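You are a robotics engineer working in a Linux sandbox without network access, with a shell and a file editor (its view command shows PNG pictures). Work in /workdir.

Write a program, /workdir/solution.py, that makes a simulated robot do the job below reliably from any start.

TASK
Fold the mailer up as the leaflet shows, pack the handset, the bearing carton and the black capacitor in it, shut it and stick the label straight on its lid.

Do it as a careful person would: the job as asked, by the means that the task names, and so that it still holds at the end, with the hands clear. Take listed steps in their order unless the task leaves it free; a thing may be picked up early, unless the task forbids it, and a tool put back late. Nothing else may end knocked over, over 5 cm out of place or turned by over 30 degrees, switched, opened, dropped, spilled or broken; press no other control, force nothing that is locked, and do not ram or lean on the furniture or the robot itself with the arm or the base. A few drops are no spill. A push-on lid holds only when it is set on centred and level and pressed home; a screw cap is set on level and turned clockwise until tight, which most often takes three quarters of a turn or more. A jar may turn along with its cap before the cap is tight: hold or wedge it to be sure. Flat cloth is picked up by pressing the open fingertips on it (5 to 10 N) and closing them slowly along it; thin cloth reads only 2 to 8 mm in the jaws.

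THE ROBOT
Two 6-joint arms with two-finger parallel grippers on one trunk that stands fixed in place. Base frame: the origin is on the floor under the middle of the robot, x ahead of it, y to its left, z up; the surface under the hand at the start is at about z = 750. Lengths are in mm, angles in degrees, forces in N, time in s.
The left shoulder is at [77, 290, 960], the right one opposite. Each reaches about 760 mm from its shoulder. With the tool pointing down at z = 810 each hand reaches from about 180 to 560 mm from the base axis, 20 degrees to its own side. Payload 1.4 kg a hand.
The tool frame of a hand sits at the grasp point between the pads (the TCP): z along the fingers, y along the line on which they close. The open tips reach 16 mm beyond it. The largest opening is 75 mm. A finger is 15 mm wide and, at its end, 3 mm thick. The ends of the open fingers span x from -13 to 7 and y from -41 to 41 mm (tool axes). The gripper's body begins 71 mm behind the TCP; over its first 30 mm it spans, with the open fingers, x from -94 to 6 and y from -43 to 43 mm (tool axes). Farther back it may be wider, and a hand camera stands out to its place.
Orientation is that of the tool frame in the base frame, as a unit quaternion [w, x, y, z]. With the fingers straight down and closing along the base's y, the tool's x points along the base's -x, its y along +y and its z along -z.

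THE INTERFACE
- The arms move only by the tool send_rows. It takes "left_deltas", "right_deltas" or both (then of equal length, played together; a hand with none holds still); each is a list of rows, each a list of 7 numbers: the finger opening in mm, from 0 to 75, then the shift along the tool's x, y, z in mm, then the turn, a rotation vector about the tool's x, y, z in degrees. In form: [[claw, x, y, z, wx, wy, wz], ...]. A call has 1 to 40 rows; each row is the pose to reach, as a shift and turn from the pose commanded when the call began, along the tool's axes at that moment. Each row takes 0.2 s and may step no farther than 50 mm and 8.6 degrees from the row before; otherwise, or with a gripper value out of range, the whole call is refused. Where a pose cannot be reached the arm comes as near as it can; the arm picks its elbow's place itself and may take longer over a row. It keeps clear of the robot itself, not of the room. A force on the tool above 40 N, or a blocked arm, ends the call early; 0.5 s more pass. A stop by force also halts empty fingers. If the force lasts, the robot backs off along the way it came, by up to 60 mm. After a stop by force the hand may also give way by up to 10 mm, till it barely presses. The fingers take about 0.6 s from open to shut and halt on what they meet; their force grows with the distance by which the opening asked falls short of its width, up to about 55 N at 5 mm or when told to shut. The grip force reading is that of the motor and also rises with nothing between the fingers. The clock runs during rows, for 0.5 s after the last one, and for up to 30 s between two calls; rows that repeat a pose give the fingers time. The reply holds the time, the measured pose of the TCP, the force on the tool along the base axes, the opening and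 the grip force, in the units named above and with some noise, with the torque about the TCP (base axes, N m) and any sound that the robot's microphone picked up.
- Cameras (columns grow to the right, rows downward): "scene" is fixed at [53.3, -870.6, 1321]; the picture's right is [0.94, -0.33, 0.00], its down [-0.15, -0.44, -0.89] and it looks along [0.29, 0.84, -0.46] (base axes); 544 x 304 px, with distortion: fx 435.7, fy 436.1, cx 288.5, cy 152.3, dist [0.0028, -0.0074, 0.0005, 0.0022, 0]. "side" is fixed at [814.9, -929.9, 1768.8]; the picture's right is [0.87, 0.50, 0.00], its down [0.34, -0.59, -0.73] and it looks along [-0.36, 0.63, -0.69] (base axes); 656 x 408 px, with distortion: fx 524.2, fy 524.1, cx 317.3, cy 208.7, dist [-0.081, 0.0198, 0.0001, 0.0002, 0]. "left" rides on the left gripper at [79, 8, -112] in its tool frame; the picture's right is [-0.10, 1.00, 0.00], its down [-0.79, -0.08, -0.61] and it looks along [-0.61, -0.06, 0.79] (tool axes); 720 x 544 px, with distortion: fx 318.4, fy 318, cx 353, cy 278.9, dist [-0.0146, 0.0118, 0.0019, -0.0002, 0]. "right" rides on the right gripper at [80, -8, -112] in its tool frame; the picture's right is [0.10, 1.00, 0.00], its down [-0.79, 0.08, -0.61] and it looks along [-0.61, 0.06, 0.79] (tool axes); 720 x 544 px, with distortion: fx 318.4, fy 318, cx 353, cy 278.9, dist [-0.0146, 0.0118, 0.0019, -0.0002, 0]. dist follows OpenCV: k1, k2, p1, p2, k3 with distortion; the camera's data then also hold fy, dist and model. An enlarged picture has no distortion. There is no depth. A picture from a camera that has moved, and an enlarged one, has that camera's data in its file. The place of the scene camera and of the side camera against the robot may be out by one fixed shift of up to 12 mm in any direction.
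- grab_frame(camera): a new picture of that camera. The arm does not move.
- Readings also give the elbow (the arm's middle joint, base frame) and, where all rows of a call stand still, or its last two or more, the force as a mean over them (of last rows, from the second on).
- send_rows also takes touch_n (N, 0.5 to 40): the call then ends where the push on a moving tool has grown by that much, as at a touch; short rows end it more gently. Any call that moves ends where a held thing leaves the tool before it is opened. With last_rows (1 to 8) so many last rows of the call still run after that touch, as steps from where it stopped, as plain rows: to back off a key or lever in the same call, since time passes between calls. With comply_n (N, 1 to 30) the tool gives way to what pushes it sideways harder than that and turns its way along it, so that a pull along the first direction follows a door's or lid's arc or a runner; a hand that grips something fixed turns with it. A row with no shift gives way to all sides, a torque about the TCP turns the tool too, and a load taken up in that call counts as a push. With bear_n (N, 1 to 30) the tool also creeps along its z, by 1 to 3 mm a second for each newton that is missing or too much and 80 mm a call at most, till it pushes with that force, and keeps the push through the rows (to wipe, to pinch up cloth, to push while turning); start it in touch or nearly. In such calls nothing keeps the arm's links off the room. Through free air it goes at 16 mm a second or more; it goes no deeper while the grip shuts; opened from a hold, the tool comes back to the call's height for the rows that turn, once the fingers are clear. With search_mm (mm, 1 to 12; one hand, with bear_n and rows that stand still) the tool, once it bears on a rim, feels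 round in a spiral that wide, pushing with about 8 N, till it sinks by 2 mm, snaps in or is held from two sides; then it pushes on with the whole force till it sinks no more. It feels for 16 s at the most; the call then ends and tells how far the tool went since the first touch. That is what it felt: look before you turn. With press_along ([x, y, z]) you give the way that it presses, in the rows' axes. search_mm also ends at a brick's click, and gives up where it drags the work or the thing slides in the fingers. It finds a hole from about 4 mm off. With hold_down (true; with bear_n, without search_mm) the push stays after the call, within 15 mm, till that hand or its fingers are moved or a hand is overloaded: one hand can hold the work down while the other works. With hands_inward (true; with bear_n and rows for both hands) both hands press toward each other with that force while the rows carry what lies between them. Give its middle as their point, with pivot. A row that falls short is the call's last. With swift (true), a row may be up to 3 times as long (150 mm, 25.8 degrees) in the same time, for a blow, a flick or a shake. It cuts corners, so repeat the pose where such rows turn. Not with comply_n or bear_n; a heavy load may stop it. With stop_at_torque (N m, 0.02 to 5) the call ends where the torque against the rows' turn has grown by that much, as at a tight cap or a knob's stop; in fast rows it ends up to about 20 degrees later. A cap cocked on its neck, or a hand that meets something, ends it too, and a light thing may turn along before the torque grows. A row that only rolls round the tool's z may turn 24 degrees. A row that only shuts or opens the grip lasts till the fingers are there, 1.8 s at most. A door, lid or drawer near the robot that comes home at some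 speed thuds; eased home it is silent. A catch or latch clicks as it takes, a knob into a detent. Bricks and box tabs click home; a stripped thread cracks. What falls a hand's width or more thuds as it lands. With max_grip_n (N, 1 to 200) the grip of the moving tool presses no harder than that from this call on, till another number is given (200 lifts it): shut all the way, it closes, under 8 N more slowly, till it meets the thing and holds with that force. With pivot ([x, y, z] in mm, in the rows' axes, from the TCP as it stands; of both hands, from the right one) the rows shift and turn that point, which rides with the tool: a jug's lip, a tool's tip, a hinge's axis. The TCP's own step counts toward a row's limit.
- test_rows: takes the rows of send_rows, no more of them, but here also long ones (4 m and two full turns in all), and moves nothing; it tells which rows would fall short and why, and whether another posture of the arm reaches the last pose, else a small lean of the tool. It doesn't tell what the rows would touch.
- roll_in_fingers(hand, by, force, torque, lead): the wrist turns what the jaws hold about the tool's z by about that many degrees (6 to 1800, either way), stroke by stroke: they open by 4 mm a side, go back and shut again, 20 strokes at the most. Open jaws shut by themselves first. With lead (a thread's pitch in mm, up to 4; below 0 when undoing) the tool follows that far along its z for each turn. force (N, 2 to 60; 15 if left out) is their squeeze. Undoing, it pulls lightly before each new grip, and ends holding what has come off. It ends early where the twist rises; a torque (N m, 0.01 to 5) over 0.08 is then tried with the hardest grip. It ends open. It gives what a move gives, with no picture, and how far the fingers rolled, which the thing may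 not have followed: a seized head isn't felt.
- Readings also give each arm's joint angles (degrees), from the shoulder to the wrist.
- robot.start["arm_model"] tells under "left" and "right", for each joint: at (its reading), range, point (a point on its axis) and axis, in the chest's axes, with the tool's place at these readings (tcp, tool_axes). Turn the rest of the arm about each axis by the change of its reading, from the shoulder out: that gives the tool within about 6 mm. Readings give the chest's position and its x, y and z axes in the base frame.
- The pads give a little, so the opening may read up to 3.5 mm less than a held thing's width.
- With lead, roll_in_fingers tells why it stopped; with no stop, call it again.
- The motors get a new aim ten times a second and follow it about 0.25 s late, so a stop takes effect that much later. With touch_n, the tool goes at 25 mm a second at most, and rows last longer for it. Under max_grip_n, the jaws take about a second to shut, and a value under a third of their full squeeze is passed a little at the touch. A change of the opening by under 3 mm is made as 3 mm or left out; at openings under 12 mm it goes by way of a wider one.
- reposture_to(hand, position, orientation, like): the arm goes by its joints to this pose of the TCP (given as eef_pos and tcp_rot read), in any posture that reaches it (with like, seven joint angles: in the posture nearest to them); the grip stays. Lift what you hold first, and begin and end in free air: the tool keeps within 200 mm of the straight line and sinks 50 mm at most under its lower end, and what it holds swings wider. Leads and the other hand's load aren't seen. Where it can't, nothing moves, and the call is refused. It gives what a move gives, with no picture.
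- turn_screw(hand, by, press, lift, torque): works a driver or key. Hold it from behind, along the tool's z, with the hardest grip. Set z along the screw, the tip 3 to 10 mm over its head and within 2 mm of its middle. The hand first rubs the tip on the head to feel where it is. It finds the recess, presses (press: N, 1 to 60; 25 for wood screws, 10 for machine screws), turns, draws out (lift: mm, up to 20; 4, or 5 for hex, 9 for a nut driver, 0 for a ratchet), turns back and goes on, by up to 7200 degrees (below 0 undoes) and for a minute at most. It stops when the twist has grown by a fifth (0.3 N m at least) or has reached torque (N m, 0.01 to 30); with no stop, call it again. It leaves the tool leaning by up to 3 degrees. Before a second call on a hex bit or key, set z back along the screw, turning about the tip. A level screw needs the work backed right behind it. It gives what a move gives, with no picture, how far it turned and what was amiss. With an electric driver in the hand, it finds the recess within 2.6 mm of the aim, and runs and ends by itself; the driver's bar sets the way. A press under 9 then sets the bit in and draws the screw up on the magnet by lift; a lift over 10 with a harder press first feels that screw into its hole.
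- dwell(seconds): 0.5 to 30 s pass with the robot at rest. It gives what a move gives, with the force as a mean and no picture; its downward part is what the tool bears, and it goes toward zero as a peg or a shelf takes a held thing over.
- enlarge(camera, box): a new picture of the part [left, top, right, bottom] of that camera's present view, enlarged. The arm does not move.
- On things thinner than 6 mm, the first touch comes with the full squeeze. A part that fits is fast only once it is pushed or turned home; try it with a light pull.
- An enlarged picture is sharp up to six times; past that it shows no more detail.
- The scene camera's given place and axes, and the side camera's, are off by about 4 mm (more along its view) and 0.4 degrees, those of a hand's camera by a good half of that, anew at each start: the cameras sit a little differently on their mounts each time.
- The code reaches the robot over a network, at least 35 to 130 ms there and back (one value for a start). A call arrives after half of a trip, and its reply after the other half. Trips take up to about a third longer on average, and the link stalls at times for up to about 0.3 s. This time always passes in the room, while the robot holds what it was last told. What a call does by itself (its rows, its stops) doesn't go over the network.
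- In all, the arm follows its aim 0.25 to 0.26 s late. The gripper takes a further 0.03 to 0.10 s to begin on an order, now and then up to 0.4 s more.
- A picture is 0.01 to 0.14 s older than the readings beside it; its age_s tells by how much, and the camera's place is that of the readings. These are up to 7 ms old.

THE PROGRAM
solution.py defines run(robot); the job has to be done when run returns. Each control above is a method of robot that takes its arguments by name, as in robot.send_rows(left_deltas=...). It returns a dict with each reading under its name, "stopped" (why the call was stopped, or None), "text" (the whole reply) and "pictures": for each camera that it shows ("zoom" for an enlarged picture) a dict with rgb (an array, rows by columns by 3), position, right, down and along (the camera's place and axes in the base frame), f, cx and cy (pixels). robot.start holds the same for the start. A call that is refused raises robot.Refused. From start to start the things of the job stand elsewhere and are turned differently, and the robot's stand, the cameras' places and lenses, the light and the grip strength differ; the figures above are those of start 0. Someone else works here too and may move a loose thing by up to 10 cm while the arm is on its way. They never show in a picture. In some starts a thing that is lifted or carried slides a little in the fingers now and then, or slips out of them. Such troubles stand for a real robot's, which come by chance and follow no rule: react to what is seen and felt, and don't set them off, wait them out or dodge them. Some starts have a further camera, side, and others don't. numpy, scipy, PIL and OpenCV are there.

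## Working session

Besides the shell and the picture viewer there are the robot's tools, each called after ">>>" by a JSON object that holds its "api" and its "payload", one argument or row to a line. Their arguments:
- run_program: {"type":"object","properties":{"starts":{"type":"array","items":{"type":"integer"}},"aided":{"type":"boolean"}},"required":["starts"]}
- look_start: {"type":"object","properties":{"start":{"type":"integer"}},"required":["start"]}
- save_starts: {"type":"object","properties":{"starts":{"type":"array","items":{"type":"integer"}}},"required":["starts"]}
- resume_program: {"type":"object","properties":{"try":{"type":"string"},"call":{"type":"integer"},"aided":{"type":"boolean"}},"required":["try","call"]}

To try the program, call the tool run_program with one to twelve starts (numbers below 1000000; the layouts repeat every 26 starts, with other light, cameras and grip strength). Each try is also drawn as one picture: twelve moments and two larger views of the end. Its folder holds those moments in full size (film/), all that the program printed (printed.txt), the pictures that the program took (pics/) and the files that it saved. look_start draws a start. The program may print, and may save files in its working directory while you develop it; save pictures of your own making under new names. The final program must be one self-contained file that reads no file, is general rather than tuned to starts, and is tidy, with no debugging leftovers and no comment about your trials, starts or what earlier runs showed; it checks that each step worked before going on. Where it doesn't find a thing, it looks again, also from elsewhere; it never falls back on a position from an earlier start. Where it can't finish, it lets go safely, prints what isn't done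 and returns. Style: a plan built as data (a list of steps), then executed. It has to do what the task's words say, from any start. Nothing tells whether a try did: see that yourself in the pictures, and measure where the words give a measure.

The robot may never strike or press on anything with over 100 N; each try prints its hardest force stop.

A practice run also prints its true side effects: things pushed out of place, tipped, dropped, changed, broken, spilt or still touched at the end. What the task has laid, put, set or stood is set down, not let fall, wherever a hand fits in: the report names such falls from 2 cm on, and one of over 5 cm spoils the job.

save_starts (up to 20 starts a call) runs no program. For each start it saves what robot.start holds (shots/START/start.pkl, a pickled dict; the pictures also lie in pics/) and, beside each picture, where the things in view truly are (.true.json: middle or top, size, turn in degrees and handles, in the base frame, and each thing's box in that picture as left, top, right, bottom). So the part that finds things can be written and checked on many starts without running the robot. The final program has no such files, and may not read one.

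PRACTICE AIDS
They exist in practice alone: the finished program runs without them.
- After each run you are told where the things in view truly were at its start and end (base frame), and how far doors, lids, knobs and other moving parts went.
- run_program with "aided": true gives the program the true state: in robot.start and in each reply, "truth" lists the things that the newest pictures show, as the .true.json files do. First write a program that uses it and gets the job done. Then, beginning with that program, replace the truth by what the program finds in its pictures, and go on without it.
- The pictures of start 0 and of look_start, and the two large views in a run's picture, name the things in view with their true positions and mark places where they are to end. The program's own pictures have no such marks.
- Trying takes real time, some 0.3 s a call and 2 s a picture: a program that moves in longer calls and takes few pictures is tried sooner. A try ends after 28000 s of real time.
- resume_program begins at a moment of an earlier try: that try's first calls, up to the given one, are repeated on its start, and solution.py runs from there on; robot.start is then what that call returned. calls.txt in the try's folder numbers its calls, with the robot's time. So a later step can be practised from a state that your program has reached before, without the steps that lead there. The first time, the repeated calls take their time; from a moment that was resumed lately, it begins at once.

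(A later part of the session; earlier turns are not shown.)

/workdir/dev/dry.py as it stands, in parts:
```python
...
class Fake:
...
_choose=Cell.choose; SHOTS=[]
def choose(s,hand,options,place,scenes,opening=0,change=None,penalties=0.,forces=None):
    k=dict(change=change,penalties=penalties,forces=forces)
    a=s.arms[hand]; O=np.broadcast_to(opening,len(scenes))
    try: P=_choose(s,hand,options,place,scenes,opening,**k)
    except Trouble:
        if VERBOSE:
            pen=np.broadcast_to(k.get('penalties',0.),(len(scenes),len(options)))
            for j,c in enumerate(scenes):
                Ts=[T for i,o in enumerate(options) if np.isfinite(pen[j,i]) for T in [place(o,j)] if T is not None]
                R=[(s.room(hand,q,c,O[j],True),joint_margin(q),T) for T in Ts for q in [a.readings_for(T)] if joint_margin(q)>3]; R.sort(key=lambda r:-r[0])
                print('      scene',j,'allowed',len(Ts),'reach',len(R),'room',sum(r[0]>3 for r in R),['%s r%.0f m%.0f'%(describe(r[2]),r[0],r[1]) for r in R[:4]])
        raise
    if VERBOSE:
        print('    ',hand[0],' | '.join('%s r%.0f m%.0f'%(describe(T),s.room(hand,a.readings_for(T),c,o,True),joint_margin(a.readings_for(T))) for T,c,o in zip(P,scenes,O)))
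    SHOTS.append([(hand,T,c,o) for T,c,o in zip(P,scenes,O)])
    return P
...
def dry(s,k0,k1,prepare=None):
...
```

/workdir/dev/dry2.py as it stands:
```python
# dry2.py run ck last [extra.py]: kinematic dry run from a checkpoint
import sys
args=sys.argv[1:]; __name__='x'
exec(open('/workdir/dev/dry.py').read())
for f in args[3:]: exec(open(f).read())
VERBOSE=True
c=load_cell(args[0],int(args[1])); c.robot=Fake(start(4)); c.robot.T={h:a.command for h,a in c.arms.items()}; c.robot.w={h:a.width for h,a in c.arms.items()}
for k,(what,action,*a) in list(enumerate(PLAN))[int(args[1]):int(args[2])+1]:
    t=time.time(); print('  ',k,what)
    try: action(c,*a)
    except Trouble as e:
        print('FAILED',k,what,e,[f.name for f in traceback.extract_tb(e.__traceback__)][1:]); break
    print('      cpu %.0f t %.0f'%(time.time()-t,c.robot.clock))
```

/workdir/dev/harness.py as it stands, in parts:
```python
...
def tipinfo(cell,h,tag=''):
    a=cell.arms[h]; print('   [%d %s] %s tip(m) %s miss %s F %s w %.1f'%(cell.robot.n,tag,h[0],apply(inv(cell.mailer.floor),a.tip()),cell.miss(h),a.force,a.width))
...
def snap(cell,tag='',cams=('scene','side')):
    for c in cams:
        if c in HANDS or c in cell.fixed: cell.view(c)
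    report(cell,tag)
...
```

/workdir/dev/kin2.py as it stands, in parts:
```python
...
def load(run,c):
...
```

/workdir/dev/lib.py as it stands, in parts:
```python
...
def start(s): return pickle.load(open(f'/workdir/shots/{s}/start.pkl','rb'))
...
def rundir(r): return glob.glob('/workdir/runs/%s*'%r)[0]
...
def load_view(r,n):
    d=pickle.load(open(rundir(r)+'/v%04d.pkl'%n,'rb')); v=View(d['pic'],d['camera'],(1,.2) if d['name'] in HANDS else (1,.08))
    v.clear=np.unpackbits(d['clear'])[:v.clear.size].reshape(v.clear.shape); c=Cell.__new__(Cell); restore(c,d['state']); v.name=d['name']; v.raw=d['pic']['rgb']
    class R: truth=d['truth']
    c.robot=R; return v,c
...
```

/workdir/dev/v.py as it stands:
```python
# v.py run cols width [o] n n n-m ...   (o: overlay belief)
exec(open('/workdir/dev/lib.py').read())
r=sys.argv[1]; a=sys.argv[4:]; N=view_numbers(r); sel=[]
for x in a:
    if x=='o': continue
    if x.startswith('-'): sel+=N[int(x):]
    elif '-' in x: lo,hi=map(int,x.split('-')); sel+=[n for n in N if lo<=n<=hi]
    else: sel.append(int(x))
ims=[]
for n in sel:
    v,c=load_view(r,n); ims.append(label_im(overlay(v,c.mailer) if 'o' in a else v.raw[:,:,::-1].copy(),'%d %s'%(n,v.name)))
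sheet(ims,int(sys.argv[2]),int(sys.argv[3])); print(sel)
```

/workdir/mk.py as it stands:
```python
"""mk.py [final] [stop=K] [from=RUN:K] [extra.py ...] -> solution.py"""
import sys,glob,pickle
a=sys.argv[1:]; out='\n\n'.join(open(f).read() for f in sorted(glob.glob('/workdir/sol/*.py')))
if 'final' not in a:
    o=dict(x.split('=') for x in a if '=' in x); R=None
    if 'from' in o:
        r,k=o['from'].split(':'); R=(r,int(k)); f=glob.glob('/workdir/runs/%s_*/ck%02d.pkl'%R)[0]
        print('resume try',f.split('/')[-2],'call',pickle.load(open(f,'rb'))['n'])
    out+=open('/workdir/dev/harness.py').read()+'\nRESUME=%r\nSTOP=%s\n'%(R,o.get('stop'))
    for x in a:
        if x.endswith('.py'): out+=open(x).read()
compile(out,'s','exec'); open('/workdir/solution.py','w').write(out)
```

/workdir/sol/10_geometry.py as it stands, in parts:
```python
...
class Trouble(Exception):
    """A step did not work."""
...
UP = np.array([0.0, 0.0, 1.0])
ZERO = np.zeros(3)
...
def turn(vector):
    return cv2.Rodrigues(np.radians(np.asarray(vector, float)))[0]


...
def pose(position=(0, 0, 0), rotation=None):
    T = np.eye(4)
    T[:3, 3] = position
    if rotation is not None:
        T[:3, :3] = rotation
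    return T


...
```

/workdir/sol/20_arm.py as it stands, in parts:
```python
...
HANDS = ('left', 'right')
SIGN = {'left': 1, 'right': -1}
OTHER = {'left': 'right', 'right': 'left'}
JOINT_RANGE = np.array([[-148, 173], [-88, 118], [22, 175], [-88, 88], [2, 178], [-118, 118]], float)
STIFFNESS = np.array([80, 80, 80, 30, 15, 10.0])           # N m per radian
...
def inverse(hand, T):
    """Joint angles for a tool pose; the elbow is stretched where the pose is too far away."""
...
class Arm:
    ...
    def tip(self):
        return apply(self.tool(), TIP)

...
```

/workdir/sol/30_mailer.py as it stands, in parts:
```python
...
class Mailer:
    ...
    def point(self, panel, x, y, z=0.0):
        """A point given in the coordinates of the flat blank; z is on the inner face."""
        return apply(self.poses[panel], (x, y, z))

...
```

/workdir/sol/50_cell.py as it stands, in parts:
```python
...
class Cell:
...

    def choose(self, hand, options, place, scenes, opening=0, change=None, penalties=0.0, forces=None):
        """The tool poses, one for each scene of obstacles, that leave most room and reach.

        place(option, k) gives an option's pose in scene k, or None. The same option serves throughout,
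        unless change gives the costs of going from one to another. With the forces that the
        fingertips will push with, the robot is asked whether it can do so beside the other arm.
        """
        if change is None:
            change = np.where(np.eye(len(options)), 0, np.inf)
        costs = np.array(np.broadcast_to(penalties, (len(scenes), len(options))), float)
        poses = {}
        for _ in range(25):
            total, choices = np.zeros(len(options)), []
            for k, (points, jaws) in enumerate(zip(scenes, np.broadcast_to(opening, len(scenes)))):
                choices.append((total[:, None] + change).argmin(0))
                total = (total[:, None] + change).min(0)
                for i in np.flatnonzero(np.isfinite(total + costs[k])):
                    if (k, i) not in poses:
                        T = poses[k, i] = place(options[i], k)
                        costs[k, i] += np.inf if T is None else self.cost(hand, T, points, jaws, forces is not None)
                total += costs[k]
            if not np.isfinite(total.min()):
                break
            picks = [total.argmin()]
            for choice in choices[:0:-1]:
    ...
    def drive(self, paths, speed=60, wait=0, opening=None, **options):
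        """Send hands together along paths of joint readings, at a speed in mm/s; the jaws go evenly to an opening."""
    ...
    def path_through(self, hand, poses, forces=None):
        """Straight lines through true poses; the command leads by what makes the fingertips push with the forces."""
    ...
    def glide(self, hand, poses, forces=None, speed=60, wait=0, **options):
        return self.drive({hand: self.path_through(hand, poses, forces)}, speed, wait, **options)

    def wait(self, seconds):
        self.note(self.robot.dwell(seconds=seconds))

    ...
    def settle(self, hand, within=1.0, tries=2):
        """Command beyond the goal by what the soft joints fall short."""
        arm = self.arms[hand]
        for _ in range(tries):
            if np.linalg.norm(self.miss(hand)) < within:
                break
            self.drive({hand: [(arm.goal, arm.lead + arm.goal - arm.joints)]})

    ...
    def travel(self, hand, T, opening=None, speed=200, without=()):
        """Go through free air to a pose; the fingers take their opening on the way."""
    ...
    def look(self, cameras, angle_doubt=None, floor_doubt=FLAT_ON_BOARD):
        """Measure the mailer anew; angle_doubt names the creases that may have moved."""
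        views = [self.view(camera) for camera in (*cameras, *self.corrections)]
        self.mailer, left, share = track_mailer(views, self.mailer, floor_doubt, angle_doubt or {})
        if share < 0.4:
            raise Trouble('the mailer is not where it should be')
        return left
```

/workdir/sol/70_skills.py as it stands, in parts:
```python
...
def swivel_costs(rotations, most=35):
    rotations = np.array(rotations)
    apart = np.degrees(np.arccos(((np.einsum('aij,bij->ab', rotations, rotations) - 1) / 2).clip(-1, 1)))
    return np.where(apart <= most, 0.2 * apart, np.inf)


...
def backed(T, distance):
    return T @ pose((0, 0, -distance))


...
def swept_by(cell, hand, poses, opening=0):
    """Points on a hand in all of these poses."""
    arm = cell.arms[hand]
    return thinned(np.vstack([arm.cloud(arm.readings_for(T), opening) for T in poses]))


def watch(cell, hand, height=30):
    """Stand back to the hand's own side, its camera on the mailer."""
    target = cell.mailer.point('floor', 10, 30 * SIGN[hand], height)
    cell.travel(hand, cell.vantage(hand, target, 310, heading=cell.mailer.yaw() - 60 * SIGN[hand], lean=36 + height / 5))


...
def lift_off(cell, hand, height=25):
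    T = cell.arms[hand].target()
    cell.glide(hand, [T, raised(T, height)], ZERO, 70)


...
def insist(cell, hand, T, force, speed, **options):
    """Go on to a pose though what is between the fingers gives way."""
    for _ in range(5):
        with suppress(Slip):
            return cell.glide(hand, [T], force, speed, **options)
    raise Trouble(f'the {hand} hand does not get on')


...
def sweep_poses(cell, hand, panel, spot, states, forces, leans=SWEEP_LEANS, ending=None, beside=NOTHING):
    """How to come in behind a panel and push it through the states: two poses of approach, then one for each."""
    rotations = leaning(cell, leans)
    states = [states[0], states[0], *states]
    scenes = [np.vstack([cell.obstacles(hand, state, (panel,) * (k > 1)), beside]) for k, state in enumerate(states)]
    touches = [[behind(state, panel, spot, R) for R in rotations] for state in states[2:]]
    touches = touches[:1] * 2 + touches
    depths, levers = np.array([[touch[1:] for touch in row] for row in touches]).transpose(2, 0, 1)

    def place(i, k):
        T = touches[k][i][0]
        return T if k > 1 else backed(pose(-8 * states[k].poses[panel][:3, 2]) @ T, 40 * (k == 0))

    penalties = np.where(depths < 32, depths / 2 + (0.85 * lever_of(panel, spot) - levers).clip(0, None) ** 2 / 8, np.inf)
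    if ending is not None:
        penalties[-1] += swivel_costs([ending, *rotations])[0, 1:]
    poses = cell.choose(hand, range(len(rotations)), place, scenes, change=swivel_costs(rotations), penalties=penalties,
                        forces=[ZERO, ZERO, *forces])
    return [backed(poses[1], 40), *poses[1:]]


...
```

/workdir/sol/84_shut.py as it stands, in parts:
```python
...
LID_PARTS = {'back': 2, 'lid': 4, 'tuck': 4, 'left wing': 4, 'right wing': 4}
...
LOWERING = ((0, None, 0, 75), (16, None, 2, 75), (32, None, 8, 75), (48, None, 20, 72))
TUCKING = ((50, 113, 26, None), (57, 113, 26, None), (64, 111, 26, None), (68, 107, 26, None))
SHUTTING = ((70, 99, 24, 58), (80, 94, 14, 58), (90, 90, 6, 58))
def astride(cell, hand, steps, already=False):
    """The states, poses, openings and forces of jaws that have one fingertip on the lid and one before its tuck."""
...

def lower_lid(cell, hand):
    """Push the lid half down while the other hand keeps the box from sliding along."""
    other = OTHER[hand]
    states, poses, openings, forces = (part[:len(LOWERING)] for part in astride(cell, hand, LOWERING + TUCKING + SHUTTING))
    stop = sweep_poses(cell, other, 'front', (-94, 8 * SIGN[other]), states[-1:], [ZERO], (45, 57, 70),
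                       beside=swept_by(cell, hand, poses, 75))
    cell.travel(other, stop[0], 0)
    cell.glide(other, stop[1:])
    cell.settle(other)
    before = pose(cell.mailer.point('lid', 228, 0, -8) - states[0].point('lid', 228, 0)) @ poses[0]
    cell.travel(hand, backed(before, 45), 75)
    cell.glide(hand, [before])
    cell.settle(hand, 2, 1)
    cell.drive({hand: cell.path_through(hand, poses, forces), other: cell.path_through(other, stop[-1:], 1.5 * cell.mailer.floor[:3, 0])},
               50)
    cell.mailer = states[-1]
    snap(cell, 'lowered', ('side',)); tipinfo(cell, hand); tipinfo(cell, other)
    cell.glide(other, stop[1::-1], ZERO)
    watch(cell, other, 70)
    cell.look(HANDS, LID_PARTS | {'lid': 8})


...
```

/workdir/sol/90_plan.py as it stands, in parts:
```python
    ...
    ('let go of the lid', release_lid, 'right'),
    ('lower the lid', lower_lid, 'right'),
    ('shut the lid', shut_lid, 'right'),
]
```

>>> {"api": "resume_program", "payload": {
  "try": "045_start4",
  "call": 821,
  "aided": true
}}

```text
start 4: the program ran to its end; ended at 834 s after 29 calls; force stops 0; side effects: post box lid is still touched; picture: runs/046_start4/film.png
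truly, at the start (base frame, mm): mailer middle [437.0, 10.0, 763.0], turned -90.0 degrees; handset middle [420.0, 396.0, 770.0], turned -44.0 degrees; mailer inside top [441.0, 10.0, 764.0], turned -90.0 degrees; bearing carton middle [320.0, 214.0, 770.0], turned 106.0 degrees; black capacitor middle [486.0, 304.0, 771.0], turned -36.0 degrees; label middle [477.0, -310.0, 837.0], turned -90.0 degrees; mailer right front ear middle [352.0, -98.0, 763.0], turned to -0.0 degrees (shut 90.0, open 0.0); mailer front wall middle [350.0, 10.0, 763.0], turned to 0.0 degrees (shut 90.0, open 0.0); mailer left front ear middle [352.0, 118.0, 763.0], turned to -0.0 degrees (shut 90.0, open 0.0); mailer left inner wall middle [437.0, 193.0, 763.0], turned to -0.0 degrees (shut 90.0, open 0.0); mailer left wall top middle [437.0, 160.0, 763.0], turned to -0.0 degrees (shut 90.0, open 0.0); mailer left outer wall middle [437.0, 127.0, 763.0], turned to 0.0 degrees (shut 90.0, open 0.0); mailer right outer wall middle [437.0, -107.0, 763.0], turned to 0.0 degrees (shut 90.0, open 0.0); mailer right wall top middle [437.0, -140.0, 763.0], turned to -0.0 degrees (shut 90.0, open 0.0); mailer right inner wall middle [437.0, -173.0, 763.0], turned to -0.0 degrees (shut 90.0, open 0.0); mailer left back ear middle [522.0, 118.0, 763.0], turned to 0.0 degrees (shut 90.0, open 0.0)
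truly, at the end (base frame, mm): mailer middle [429.0, 80.0, 763.0], turned -81.0 degrees; handset middle [437.0, 79.0, 772.0], turned -85.0 degrees; bearing carton middle [415.0, 36.0, 772.0], turned 92.0 degrees; black capacitor middle [445.0, 119.0, 773.0], turned 10.0 degrees; label middle [477.0, -310.0, 837.0], turned -90.0 degrees; mailer tuck flap middle [389.0, 74.0, 880.0], turned to 96.8 degrees (shut 90.0, open 0.0); mailer lid middle [444.0, 82.0, 864.0], turned to 43.8 degrees (shut 90.0, open 0.0); mailer front wall middle [373.0, 71.0, 794.0], turned to 88.5 degrees (shut 90.0, open 0.0); mailer right lid wing middle [439.0, 4.0, 848.0], turned to 91.8 degrees (shut 90.0, open 0.0); mailer right wall top middle [442.0, -3.0, 825.0], turned to 87.7 degrees (shut 90.0, open 0.0); mailer left lid wing middle [416.0, 155.0, 848.0], turned to 93.8 degrees (shut 90.0, open 0.0); mailer right front ear middle [410.0, -8.0, 793.0], turned to 89.5 degrees (shut 90.0, open 0.0); mailer right inner wall middle [441.0, 0.0, 795.0], turned to 91.6 degrees (shut 90.0, open 0.0); mailer left wall top middle [416.0, 163.0, 825.0], turned to 82.0 degrees (shut 90.0, open 0.0); mailer right outer wall middle [442.0, -5.0, 794.0], turned to 89.6 degrees (shut 90.0, open 0.0); mailer back wall middle [483.0, 89.0, 794.0], turned to 91.2 degrees (shut 90.0, open 0.0)
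truly, parts that move: mailer right front ear turns from 90 (shut) to 0 (open) degrees: -0 at the start, -0 to 89.5 on the way, 89.5 at the end; mailer front wall turns from 90 (shut) to 0 (open) degrees: 0 at the start, 0 to 88.5 on the way, 88.5 at the end; mailer left front ear turns from 90 (shut) to 0 (open) degrees: -0 at the start, -0 to 89.5 on the way, 89.5 at the end; mailer left inner wall turns from 90 (shut) to 0 (open) degrees: -0 at the start, -0 to 97.4 on the way, 97.3 at the end; mailer left wall top turns from 90 (shut) to 0 (open) degrees: -0 at the start, -0 to 82 on the way, 82 at the end; mailer left outer wall turns from 90 (shut) to 0 (open) degrees: 0 at the start, 0 to 89.6 on the way, 89.6 at the end; mailer right outer wall turns from 90 (shut) to 0 (open) degrees: 0 at the start, 0 to 89.6 on the way, 89.6 at the end; mailer right wall top turns from 90 (shut) to 0 (open) degrees: -0 at the start, -0 to 87.8 on the way, 87.7 at the end
== 35 lower the lid (call 821)
   [843 t831 lowered] M [424.5  76.3 762.6] yaw 9.0 (true [422.8  78.  763. ] 9 tilt 0) front 86/88 back 90/? lid 48/44 tuck 95/97 LW 93/94 RW 93/92
   [843 ] r tip(m) [-36.2  -1.2 104.9] miss [-3.4 -0.6  2.4] F [1.7 0.7 0.8] w 74.9
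   [843 ] l tip(m) [-62.4   8.1  35.3] miss [-3.4 -0.6  2. ] F [ 0.1 -1.5  2.4] w 0.0
FAILED Trouble('a move is out of reach: left hand would fall short: row 2, 3 (row 2: joint 3 at its end (1 is at the shoulder); short by 38.0 mm and 3.0 degrees; another posture of the arm reaches the last pose)')
  File "solution.py", line 1304, in watch
    ~~~~~~~~~~~^^^^^^^^^^^^^^^^^^^^^^^^^^^^^^^^^^^^^^^^^^^^^^^^^^^^^^^^^^^^^^^^^^^^^^^^^^^^^^^^^^^^^^^^^^^^^^^^^^^^^^^^^^
    self.drive({hand: [(q, np.zeros(6)) for q in path]}, speed)
  File "solution.py", line 1012, in drive

   [850 t833 fail] M [424.5  76.3 762.6] yaw 9.0 (true [422.8  78.  763. ] 9 tilt 0) front 86/88 back 90/91 lid 48/44 tuck 95/97 LW 93/94 RW 93/92
```

```bash
cd /workdir && cat > dev/t6.py <<'E'
import sys
args=sys.argv[1:]; __name__='x'
exec(open('/workdir/dev/dry.py').read())
v,c=load_view('046',850); c.fixed={}; c.robot=Fake(start(4)); c.robot.T={h:a.command for h,a in c.arms.items()}; c.robot.w={h:a.width for h,a in c.arms.items()}
a=c.arms['left']; print(a.goal,a.joints,a.lead)
L=pickle.load(open(rundir('046')+'/log.pkl','rb')); print(L[-1][0],L[-1][1]['left_joint angles'],L[-1][1]['left_elbow'])
def tr(**k):
    for h,rows in k.items():
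        for r in rows: print(inverse('left',a.command@pose(r[1:4],turn(r[4:]))))
    return {'text':'every row'}
c.robot.test_rows=tr
watch(c,'left',70)
print(start(4)['arm_model']['left'])
E
python3 dev/t6.py
```

```text
[ 43.1  13.3 172.5 -62.8 109.1 104.5] [ 43.2  24.9 174.4 -79.6 109.1 103.8] [0. 0. 0. 0. 0. 0.]
845 [43.2, 25.0, 0.0, 174.4, -79.8, 109.1, 103.8] [156.1, 210.1, 1199.0]
[ 42.    2.4 172.  -52.  107.7 102.7]
[ 39.6 -21.3 171.8 -27.7 105.   99.2]
[ 36.8 -39.9 171.1  -7.1 101.7  96.1]
[ 28.7 -33.3 166.7  -3.5  91.6  94.1]
[ 20.2 -27.2 162.1   0.4  81.   92. ]
[ 12.1 -21.3 157.7   4.1  71.   90. ]
[  4.4 -15.8 153.6   7.6  61.5  88.2]
[ -2.7 -10.6 149.7  10.9  52.5  86.4]
[ -9.5  -5.7 146.   14.   44.1  84.7]
[-15.8  -1.1 142.6  16.9  36.2  83.2]
[-18.9   1.1 140.9  18.3  32.4  82.4]
{'at': [12.32, 7.88, 0.0, 96.47, 75.49, 89.53, 12.22], 'range': [[-148.0, 173.0], [-88.0, 118.0], [0.0, 0.0], [2.0, 175.0], [-88.0, 88.0], [2.0, 178.0], [-118.0, 118.0]], 'point': [[60.0, 300.0, -40.9], [79.5, 295.7, 0.0], [79.5, 295.7, 0.0], [114.9, 288.0, 261.5], [361.3, 234.2, 258.9], [400.1, 225.7, 185.0], [361.6, 233.8, 149.6]], 'axis': [[0.0, 0.0, -1.0], [0.2134, 0.977, 0.0], [0.0, 0.0, 0.0], [0.2134, 0.977, 0.0], [0.2134, 0.977, 0.0], [0.977, -0.2134, 0.0026], [-0.0008, 0.0086, 1.0]], 'slides': [False, False, False, False, False, False, False], 'tcp': [317.7, 232.8, 18.5], 'tool_axes': [[-1.0, 0.0016, -0.0008], [0.0017, 1.0, -0.0086], [0.0008, -0.0086, -1.0]]}
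```

```bash
cd /workdir && python3 - <<'E'
p='sol/20_arm.py'; s=open(p).read(); s=s.replace("[22, 175]","[22, 167]"); open(p,'w').write(s)
p='sol/50_cell.py'; s=open(p).read()
old=s[s.index("        if change is None:\n"):s.index("                for i in np.flatnonzero(np.isfinite(total + costs[k])):")]
new='''        stay = np.where(np.eye(len(options)), 0, np.inf)
        costs = np.array(np.broadcast_to(penalties, (len(scenes), len(options))), float)
        poses = {}
        for _ in range(25):
            total, choices = np.zeros(len(options)), []
            for k, (points, jaws) in enumerate(zip(scenes, np.broadcast_to(opening, len(scenes)))):
                ways = total[:, None] + (stay if change is None or k < steady else change)
                choices.append(ways.argmin(0))
                total = ways.min(0)
'''
s=s.replace(old,new)
s=s.replace("change=None, penalties=0.0, forces=None):","change=None, penalties=0.0, forces=None, steady=2):")
s=s.replace('''        unless change gives the costs of going from one to another. With the forces that the
        fingertips will push with, the robot is asked whether it can do so beside the other arm.''','''        unless change gives the costs of going from one to another after the steady first ones. With the
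        forces that the fingertips will push with, the robot is asked whether it can do so beside the other arm.''')
open(p,'w').write(s)
p='sol/70_skills.py'; s=open(p).read()
s=s.replace('''    poses = cell.choose(hand, range(len(rotations)), place, scenes, change=swivel_costs(rotations), penalties=penalties,
                        forces=[ZERO, ZERO, *forces])
    return [backed(poses[1], 40), *poses[1:]]''','''    return cell.choose(hand, range(len(rotations)), place, scenes, change=swivel_costs(rotations), penalties=penalties,
                       forces=[ZERO, ZERO, *forces], steady=3)''')
open(p,'w').write(s)
p='dev/dry.py'; s=open(p).read()
s=s.replace("penalties=0.,forces=None):\n    k=dict(change=change,penalties=penalties,forces=forces)","penalties=0.,forces=None,steady=2):\n    k=dict(change=change,penalties=penalties,forces=forces,steady=steady)")
open(p,'w').write(s)
E
export OMP_NUM_THREADS=1; python3 dev/dry2.py 045 35 36 && python3 mk.py from=045:35
```

```text
   35 lower the lid
     r h100 l35 s-1 r30 m15 | h97 l35 s2 r30 m32 | h89 l36 s13 r30 m49 | h74 l39 s32 r25 m66 | h68 l42 s40 r30 m63 | h68 l42 s40 r27 m61 | h68 l42 s40 r22 m59 | h68 l42 s40 r20 m58 | h69 l41 s37 r18 m56 | h81 l37 s23 r23 m65 | h91 l35 s9 r25 m62
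     l h-51 l45 s-90 r21 m6 | h-51 l45 s-90 r15 m10 | h-51 l45 s-90 r12 m11
      cpu 1 t 22
   36 shut the lid
     r h68 l42 s40 r30 m63 | h68 l42 s40 r27 m61 | h68 l42 s40 r22 m59 | h68 l42 s40 r20 m58 | h69 l41 s37 r18 m56 | h81 l37 s23 r23 m65 | h91 l35 s9 r25 m62
      cpu 0 t 44
resume try 045_start4 call 821
```

>>> {"api": "resume_program", "payload": {
  "try": "045_start4",
  "call": 821,
  "aided": true
}}

```text
start 4: the program ran to its end; ended at 814 s after 7 calls; force stops 0; side effects: none; picture: runs/047_start4/film.png
truly, at the start (base frame, mm): mailer middle [437.0, 10.0, 763.0], turned -90.0 degrees; handset middle [420.0, 396.0, 770.0], turned -44.0 degrees; mailer inside top [441.0, 10.0, 764.0], turned -90.0 degrees; bearing carton middle [320.0, 214.0, 770.0], turned 106.0 degrees; black capacitor middle [486.0, 304.0, 771.0], turned -36.0 degrees; label middle [477.0, -310.0, 837.0], turned -90.0 degrees; mailer right front ear middle [352.0, -98.0, 763.0], turned to -0.0 degrees (shut 90.0, open 0.0); mailer front wall middle [350.0, 10.0, 763.0], turned to 0.0 degrees (shut 90.0, open 0.0); mailer left front ear middle [352.0, 118.0, 763.0], turned to -0.0 degrees (shut 90.0, open 0.0); mailer left inner wall middle [437.0, 193.0, 763.0], turned to -0.0 degrees (shut 90.0, open 0.0); mailer left wall top middle [437.0, 160.0, 763.0], turned to -0.0 degrees (shut 90.0, open 0.0); mailer left outer wall middle [437.0, 127.0, 763.0], turned to 0.0 degrees (shut 90.0, open 0.0); mailer right outer wall middle [437.0, -107.0, 763.0], turned to 0.0 degrees (shut 90.0, open 0.0); mailer right wall top middle [437.0, -140.0, 763.0], turned to -0.0 degrees (shut 90.0, open 0.0); mailer right inner wall middle [437.0,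 -173.0, 763.0], turned to -0.0 degrees (shut 90.0, open 0.0); mailer left back ear middle [522.0, 118.0, 763.0], turned to 0.0 degrees (shut 90.0, open 0.0)
truly, at the end (base frame, mm): mailer middle [429.0, 80.0, 763.0], turned -81.0 degrees; handset middle [438.0, 79.0, 772.0], turned -85.0 degrees; mailer inside top [433.0, 80.0, 764.0], turned -81.0 degrees; bearing carton middle [415.0, 35.0, 772.0], turned 92.0 degrees; black capacitor middle [446.0, 118.0, 773.0], turned 10.0 degrees; label middle [477.0, -310.0, 837.0], turned -90.0 degrees; mailer left wall top middle [416.0, 162.0, 825.0], turned to 81.9 degrees (shut 90.0, open 0.0); mailer left lid wing middle [454.0, 161.0, 882.0], turned to 93.8 degrees (shut 90.0, open 0.0); mailer left front ear middle [384.0, 157.0, 794.0], turned to 89.5 degrees (shut 90.0, open 0.0); mailer right wall top middle [442.0, -3.0, 825.0], turned to 87.7 degrees (shut 90.0, open 0.0); mailer right lid wing middle [478.0, 10.0, 882.0], turned to 91.8 degrees (shut 90.0, open 0.0); mailer left outer wall middle [416.0, 165.0, 794.0], turned to 89.6 degrees (shut 90.0, open 0.0); mailer left inner wall middle [417.0, 160.0, 795.0], turned to 97.4 degrees (shut 90.0, open 0.0); mailer right front ear middle [410.0, -8.0, 794.0], turned to 89.5 degrees (shut 90.0, open 0.0); mailer left back ear middle [448.0, 167.0, 793.0], turned to 89.5 degrees (shut 90.0, open 0.0); mailer tuck flap middle [463.0, 85.0, 933.0], turned to 95.5 degrees (shut 90.0, open 0.0)
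truly, parts that move: mailer right front ear turns from 90 (shut) to 0 (open) degrees: -0 at the start, -0 to 89.5 on the way, 89.5 at the end; mailer front wall turns from 90 (shut) to 0 (open) degrees: 0 at the start, 0 to 0 on the way, 0 at the end; mailer left front ear turns from 90 (shut) to 0 (open) degrees: -0 at the start, -0 to 89.5 on the way, 89.5 at the end; mailer left inner wall turns from 90 (shut) to 0 (open) degrees: -0 at the start, -0 to 97.4 on the way, 97.4 at the end; mailer left wall top turns from 90 (shut) to 0 (open) degrees: -0 at the start, -0 to 81.9 on the way, 81.9 at the end; mailer left outer wall turns from 90 (shut) to 0 (open) degrees: 0 at the start, 0 to 89.6 on the way, 89.6 at the end; mailer right outer wall turns from 90 (shut) to 0 (open) degrees: 0 at the start, 0 to 0 on the way, 0 at the end; mailer right wall top turns from 90 (shut) to 0 (open) degrees: -0 at the start, -0 to 87.7 on the way, 87.7 at the end
== 35 lower the lid (call 821)
FAILED Trouble('the left hand has no room for its work')
                       beside=swept_by(cell, hand, poses, 75))
    return cell.choose(hand, range(len(rotations)), place, scenes, change=swivel_costs(rotations), penalties=penalties,
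                       forces=[ZERO, ZERO, *forces], steady=3)
  File "solution.py", line 936, in choose

   [828 t0 fail] M [424.5  76.3 762.6] yaw 9.0 (true [422.8  78.  763. ] 9 tilt 0) front 86/? back 88/? tuck 95/96 LW 93/94 RW 93/92
```

```bash
cd /workdir && python3 - <<'E'
p='sol/84_shut.py'; s=open(p).read()
a=s.index('def lower_lid')
s=s[:a]+'''def plan_lowering(cell):
    """Which hand lowers the lid and how, and the poses of the other one, which keeps the box from sliding along."""
    for hand in sorted(HANDS, key=lambda hand: -SIGN[hand] * (cell.mailer.floor[1, 3] + 20)):
        with suppress(Trouble):
            plan = [part[:len(LOWERING)] for part in astride(cell, hand, LOWERING + TUCKING + SHUTTING)]
            return hand, plan, sweep_poses(cell, OTHER[hand], 'front', (-94, -8 * SIGN[hand]), plan[0][-1:], [ZERO], (45, 57, 70),
                                           beside=swept_by(cell, hand, plan[1], 75))
    raise Trouble('the hands have no room to lower the lid')


def lower_lid(cell):
    hand, (states, poses, _, forces), stop = plan_lowering(cell)
    other = OTHER[hand]
    cell.travel(other, stop[0], 0)
    cell.glide(other, stop[1:])
    cell.settle(other)
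    before = pose(cell.mailer.point('lid', 228, 0, -8) - states[0].point('lid', 228, 0)) @ poses[0]
    cell.travel(hand, backed(before, 45), 75)
    cell.glide(hand, [before])
    cell.settle(hand, 2, 1)
    cell.drive({hand: cell.path_through(hand, poses, forces),
                other: cell.path_through(other, stop[-1:], 1.5 * cell.mailer.floor[:3, 0])}, 50)
    cell.mailer = states[-1]
    snap(cell, 'lowered', ('side',)); tipinfo(cell, hand); tipinfo(cell, other)
    cell.glide(other, stop[1::-1], ZERO)
    watch(cell, other, 70)
    cell.look(HANDS, LID_PARTS | {'lid': 8})


def shut_lid(cell):
    """Lower the lid with one finger while the other steers the tuck in behind the front wall."""
    hand = min(HANDS, key=lambda hand: np.linalg.norm(cell.arms[hand].tip() - cell.mailer.point('lid', 228, 0)))
    other = OTHER[hand]
    states, poses, openings, forces = astride(cell, hand, TUCKING + SHUTTING, True)
    for k, state in enumerate(states):
        insist(cell, hand, poses[k], forces[k], 40, opening=openings[k])
        cell.mailer = state
        snap(cell, 'shut %d' % k, (other,)); tipinfo(cell, hand)
    for force in (6, 12, 20):
        cell.glide(hand, poses[-1:], -force * UP, 30, wait=0.6)
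        snap(cell, 'press %d' % force, (other,)); tipinfo(cell, hand)
    lift_off(cell, hand, 60)
    cell.wait(2)
    watch(cell, hand)
    snap(cell, 'end', HANDS)
'''
open(p,'w').write(s)
p='sol/90_plan.py'; s=open(p).read()
s=s.replace("lower_lid, 'right')","lower_lid)").replace("shut_lid, 'right')","shut_lid)"); open(p,'w').write(s)
E
export OMP_NUM_THREADS=1; python3 dev/dry2.py 045 35 36 && python3 mk.py from=045:35
```

```text
   35 lower the lid
     l h-82 l35 s1 r30 m44 | h-79 l35 s-2 r30 m50 | h-71 l36 s-13 r30 m56 | h-56 l39 s-32 r12 m39 | h-49 l42 s-40 r23 m37 | h-49 l42 s-40 r18 m35 | h-49 l42 s-40 r11 m33 | h-49 l42 s-40 r16 m32 | h-51 l41 s-37 r10 m31 | h-63 l37 s-23 r10 m37 | h-73 l35 s-9 r14 m42
     r h69 l57 s90 r21 m18 | h69 l57 s90 r18 m21 | h69 l57 s90 r18 m21
      cpu 1 t 17
   36 shut the lid
     l h-49 l42 s-40 r30 m37 | h-49 l42 s-40 r27 m35 | h-49 l42 s-40 r22 m33 | h-49 l42 s-40 r20 m32 | h-51 l41 s-37 r18 m31 | h-63 l37 s-23 r23 m37 | h-73 l35 s-9 r25 m42
      cpu 0 t 38
resume try 045_start4 call 821
```

>>> {"api": "resume_program", "payload": {
  "try": "045_start4",
  "call": 821,
  "aided": true
}}

```text
start 4: the program ran to its end; ended at 861 s after 63 calls; force stops 0; side effects: none; picture: runs/048_start4/film.png
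truly, at the start (base frame, mm): mailer middle [437.0, 10.0, 763.0], turned -90.0 degrees; handset middle [420.0, 396.0, 770.0], turned -44.0 degrees; mailer inside top [441.0, 10.0, 764.0], turned -90.0 degrees; bearing carton middle [320.0, 214.0, 770.0], turned 106.0 degrees; black capacitor middle [486.0, 304.0, 771.0], turned -36.0 degrees; label middle [477.0, -310.0, 837.0], turned -90.0 degrees; mailer right front ear middle [352.0, -98.0, 763.0], turned to -0.0 degrees (shut 90.0, open 0.0); mailer front wall middle [350.0, 10.0, 763.0], turned to 0.0 degrees (shut 90.0, open 0.0); mailer left front ear middle [352.0, 118.0, 763.0], turned to -0.0 degrees (shut 90.0, open 0.0); mailer left inner wall middle [437.0, 193.0, 763.0], turned to -0.0 degrees (shut 90.0, open 0.0); mailer left wall top middle [437.0, 160.0, 763.0], turned to -0.0 degrees (shut 90.0, open 0.0); mailer left outer wall middle [437.0, 127.0, 763.0], turned to 0.0 degrees (shut 90.0, open 0.0); mailer right outer wall middle [437.0, -107.0, 763.0], turned to 0.0 degrees (shut 90.0, open 0.0); mailer right wall top middle [437.0, -140.0, 763.0], turned to -0.0 degrees (shut 90.0, open 0.0); mailer right inner wall middle [437.0, -173.0, 763.0], turned to -0.0 degrees (shut 90.0, open 0.0); mailer left back ear middle [522.0, 118.0, 763.0], turned to 0.0 degrees (shut 90.0, open 0.0)
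truly, at the end (base frame, mm): mailer middle [411.0, 76.0, 763.0], turned -77.0 degrees; handset middle [420.0, 76.0, 772.0], turned -81.0 degrees; bearing carton middle [402.0, 31.0, 772.0], turned 96.0 degrees; label middle [477.0, -310.0, 837.0], turned -90.0 degrees; mailer left wall top middle [392.0, 158.0, 825.0], turned to 81.9 degrees (shut 90.0, open 0.0); mailer right wall top middle [429.0, -6.0, 825.0], turned to 87.7 degrees (shut 90.0, open 0.0); mailer left lid wing middle [393.0, 150.0, 799.0], turned to 93.7 degrees (shut 90.0, open 0.0); mailer left outer wall middle [391.0, 160.0, 794.0], turned to 89.6 degrees (shut 90.0, open 0.0); mailer left inner wall middle [393.0, 155.0, 795.0], turned to 97.3 degrees (shut 90.0, open 0.0); mailer right outer wall middle [430.0, -8.0, 794.0], turned to 89.6 degrees (shut 90.0, open 0.0); mailer right lid wing middle [427.0, 1.0, 799.0], turned to 91.8 degrees (shut 90.0, open 0.0); mailer right inner wall middle [429.0, -3.0, 795.0], turned to 91.6 degrees (shut 90.0, open 0.0); mailer lid middle [410.0, 76.0, 823.0], turned to 91.3 degrees (shut 90.0, open 0.0); mailer front wall middle [356.0, 63.0, 794.0], turned to 89.4 degrees (shut 90.0, open 0.0); mailer tuck flap middle [363.0, 65.0, 793.0], turned to 98.9 degrees (shut 90.0, open 0.0); mailer back wall middle [465.0, 88.0, 794.0], turned to 91.2 degrees (shut 90.0, open 0.0)
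truly, parts that move: mailer right front ear turns from 90 (shut) to 0 (open) degrees: -0 at the start, -0 to 89.5 on the way, 89.5 at the end; mailer front wall turns from 90 (shut) to 0 (open) degrees: 0 at the start, 0 to 89.4 on the way, 89.4 at the end; mailer left front ear turns from 90 (shut) to 0 (open) degrees: -0 at the start, -0 to 89.5 on the way, 89.5 at the end; mailer left inner wall turns from 90 (shut) to 0 (open) degrees: -0 at the start, -0 to 97.4 on the way, 97.3 at the end; mailer left wall top turns from 90 (shut) to 0 (open) degrees: -0 at the start, -0 to 81.9 on the way, 81.9 at the end; mailer left outer wall turns from 90 (shut) to 0 (open) degrees: 0 at the start, 0 to 89.6 on the way, 89.6 at the end; mailer right outer wall turns from 90 (shut) to 0 (open) degrees: 0 at the start, 0 to 89.6 on the way, 89.6 at the end; mailer right wall top turns from 90 (shut) to 0 (open) degrees: -0 at the start, -0 to 87.7 on the way, 87.7 at the end
-34.8   4.7 103.9] miss [11.2 -1.8  5.6] F [2.1 0.  0.9] w 36.2
   [853 t838 shut 1] M [421.9  75.8 762.5] yaw 9.0 (true [409.8  75.  763. ] 12 tilt 0) front 86/88 back 90/91 lid 57/56 tuck 113/134 LW 94/94 RW 92/92
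   [853 ] l tip(m) [-35.1   3.9  97.7] miss [ 6.9 -1.6  4.4] F [-0.5  0.5  2.7] w 31.7
   [856 t840 shut 2] M [421.9  75.8 762.5] yaw 9.0 (true [409.8  75.  763. ] 12 tilt 0) front 86/88 back 90/91 lid 64/63 tuck 111/135 LW 94/94 RW 92/92
   [856 ] l tip(m) [-38.4   3.4  89.2] miss [ 5.8 -1.3  4.4] F [0.9 0.4 1.5] w 30.7
   [859 t842 shut 3] M [421.9  75.8 762.5] yaw 9.0 (true [409.8  75.  763. ] 12 tilt 0) front 86/88 back 90/91 lid 68/70 tuck 107/134 LW 94/94 RW 92/92
   [859 ] l tip(m) [-41.2   3.1  82.4] miss [ 5.8 -1.   5.9] F [0.8 1.4 2.9] w 30.7
   [862 t843 shut 4] M [421.9  75.8 762.5] yaw 9.0 (true [406.8  74.  763. ] 13 tilt 0) front 86/88 back 90/91 lid 70/65 tuck 99/105 LW 94/94 RW 92/92
   [862 ] l tip(m) [-48.9   3.   79.5] miss [ 0.2 -1.7  1.3] F [3.4 0.1 1.2] w 57.6
   [865 t844 shut 5] M [421.9  75.8 762.5] yaw 9.0 (true [404.8  74.  763. ] 13 tilt 0) front 86/88 back 90/91 lid 80/73 tuck 94/103 LW 94/94 RW 92/92
   [865 ] l tip(m) [-47.6   1.1  74. ] miss [-6.6 -0.9 -2.3] F [0.3 0.4 1.9] w 57.6
   [868 t846 shut 6] M [421.9  75.8 762.5] yaw 9.0 (true [404.8  74.  763. ] 13 tilt 0) front 86/88 back 90/91 lid 90/83 tuck 90/101 LW 94/94 RW 92/92
   [868 ] l tip(m) [-46.7  -2.1  67.1] miss [-9.8  1.8 -5.7] F [-3.5  1.3  3.8] w 57.6
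   [871 t848 press 6] M [421.9  75.8 762.5] yaw 9.0 (true [404.8  74.  763. ] 13 tilt 0) front 86/88 back 90/91 lid 90/85 tuck 90/101 LW 94/94 RW 92/92
   [871 ] l tip(m) [-47.2  -2.4  65.8] miss [-9.4  2.2 -4.4] F [-0.4 -0.6  7.2] w 57.6
   [874 t851 press 12] M [421.9  75.8 762.5] yaw 9.0 (true [404.8  74.  763. ] 13 tilt 0) front 86/89 back 90/91 lid 90/91 tuck 90/99 LW 94/94 RW 92/92
   [874 ] l tip(m) [-48.7  -5.2  58.9] miss [-8.3  5.2  2.5] F [-0.9  0.3 10.1] w 57.8
   [877 t853 press 20] M [421.9  75.8 762.5] yaw 9.0 (true [404.8  74.  763. ] 13 tilt 0) front 86/89 back 90/91 lid 90/91 tuck 90/99 LW 94/94 RW 92/92
   [877 ] l tip(m) [-50.4  -5.2  56.9] miss [-6.6  5.5  4.4] F [-2.9  2.1 19.4] w 57.6
   [884 t861 end] M [421.9  75.8 762.5] yaw 9.0 (true [404.8  74.  763. ] 13 tilt 0) front 86/89 back 90/? lid 90/91 tuck 90/? LW 94/94 RW 92/92
   [884 t861 real 81 cpu 1] M [421.9  75.8 762.5] yaw 9.0 (true [404.8  74.  763. ] 13 tilt 0) front 86/89 back 90/? lid 90/91 tuck 90/? LW 94/94 RW 92/92
```

```bash
cd /workdir && head -9 runs/048_start4/printed.txt | cut -c1-200; grep -c SOUND runs/048_start4/printed.txt; python3 dev/v.py 048 4 400 840-884
```

```text
== 35 lower the lid (call 821)
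   [839 t831 lowered] M [424.5  76.3 762.6] yaw 9.0 (true [422.8  77.  763. ] 9 tilt 0) front 86/88 back 90/? lid 48/46 tuck 95/96 LW 93/94 RW 93/92
   [839 ] l tip(m) [-42.2   5.4 105.3] miss [ 3.2 -3.8  1.9] F [ 2.3 -1.2  1.6] w 74.9
   [839 ] r tip(m) [-64.7  -9.6  35.7] miss [-2.   1.3  1.5] F [-1.   0.1  1.1] w 0.0
   [847 t834 real 44 cpu 1] M [421.9  75.8 762.5] yaw 9.0 (true [421.8  77.  763. ] 9 tilt 0) front 86/88 back 91/91 lid 46/46 tuck 95/96 LW 94/94 RW 92/92
== 36 shut the lid (call 847)
   [850 t836 shut 0] M [421.9  75.8 762.5] yaw 9.0 (true [410.8  75.  763. ] 12 tilt 0) front 86/88 back 90/91 lid 50/51 tuck 113/124 LW 94/94 RW 92/92
   [850 ] l tip(m) [-34.8   4.7 103.9] miss [11.2 -1.8  5.6] F [2.1 0.  0.9] w 36.2
   [853 t838 shut 1] M [421.9  75.8 762.5] yaw 9.0 (true [409.8  75.  763. ] 12 tilt 0) front 86/88 back 90/91 lid 57/56 tuck 113/134 LW 94/94 RW 92/92
0
[844, 845, 846, 847, 850, 853, 856, 859, 862, 865, 868, 871, 874, 877, 883, 884]
```

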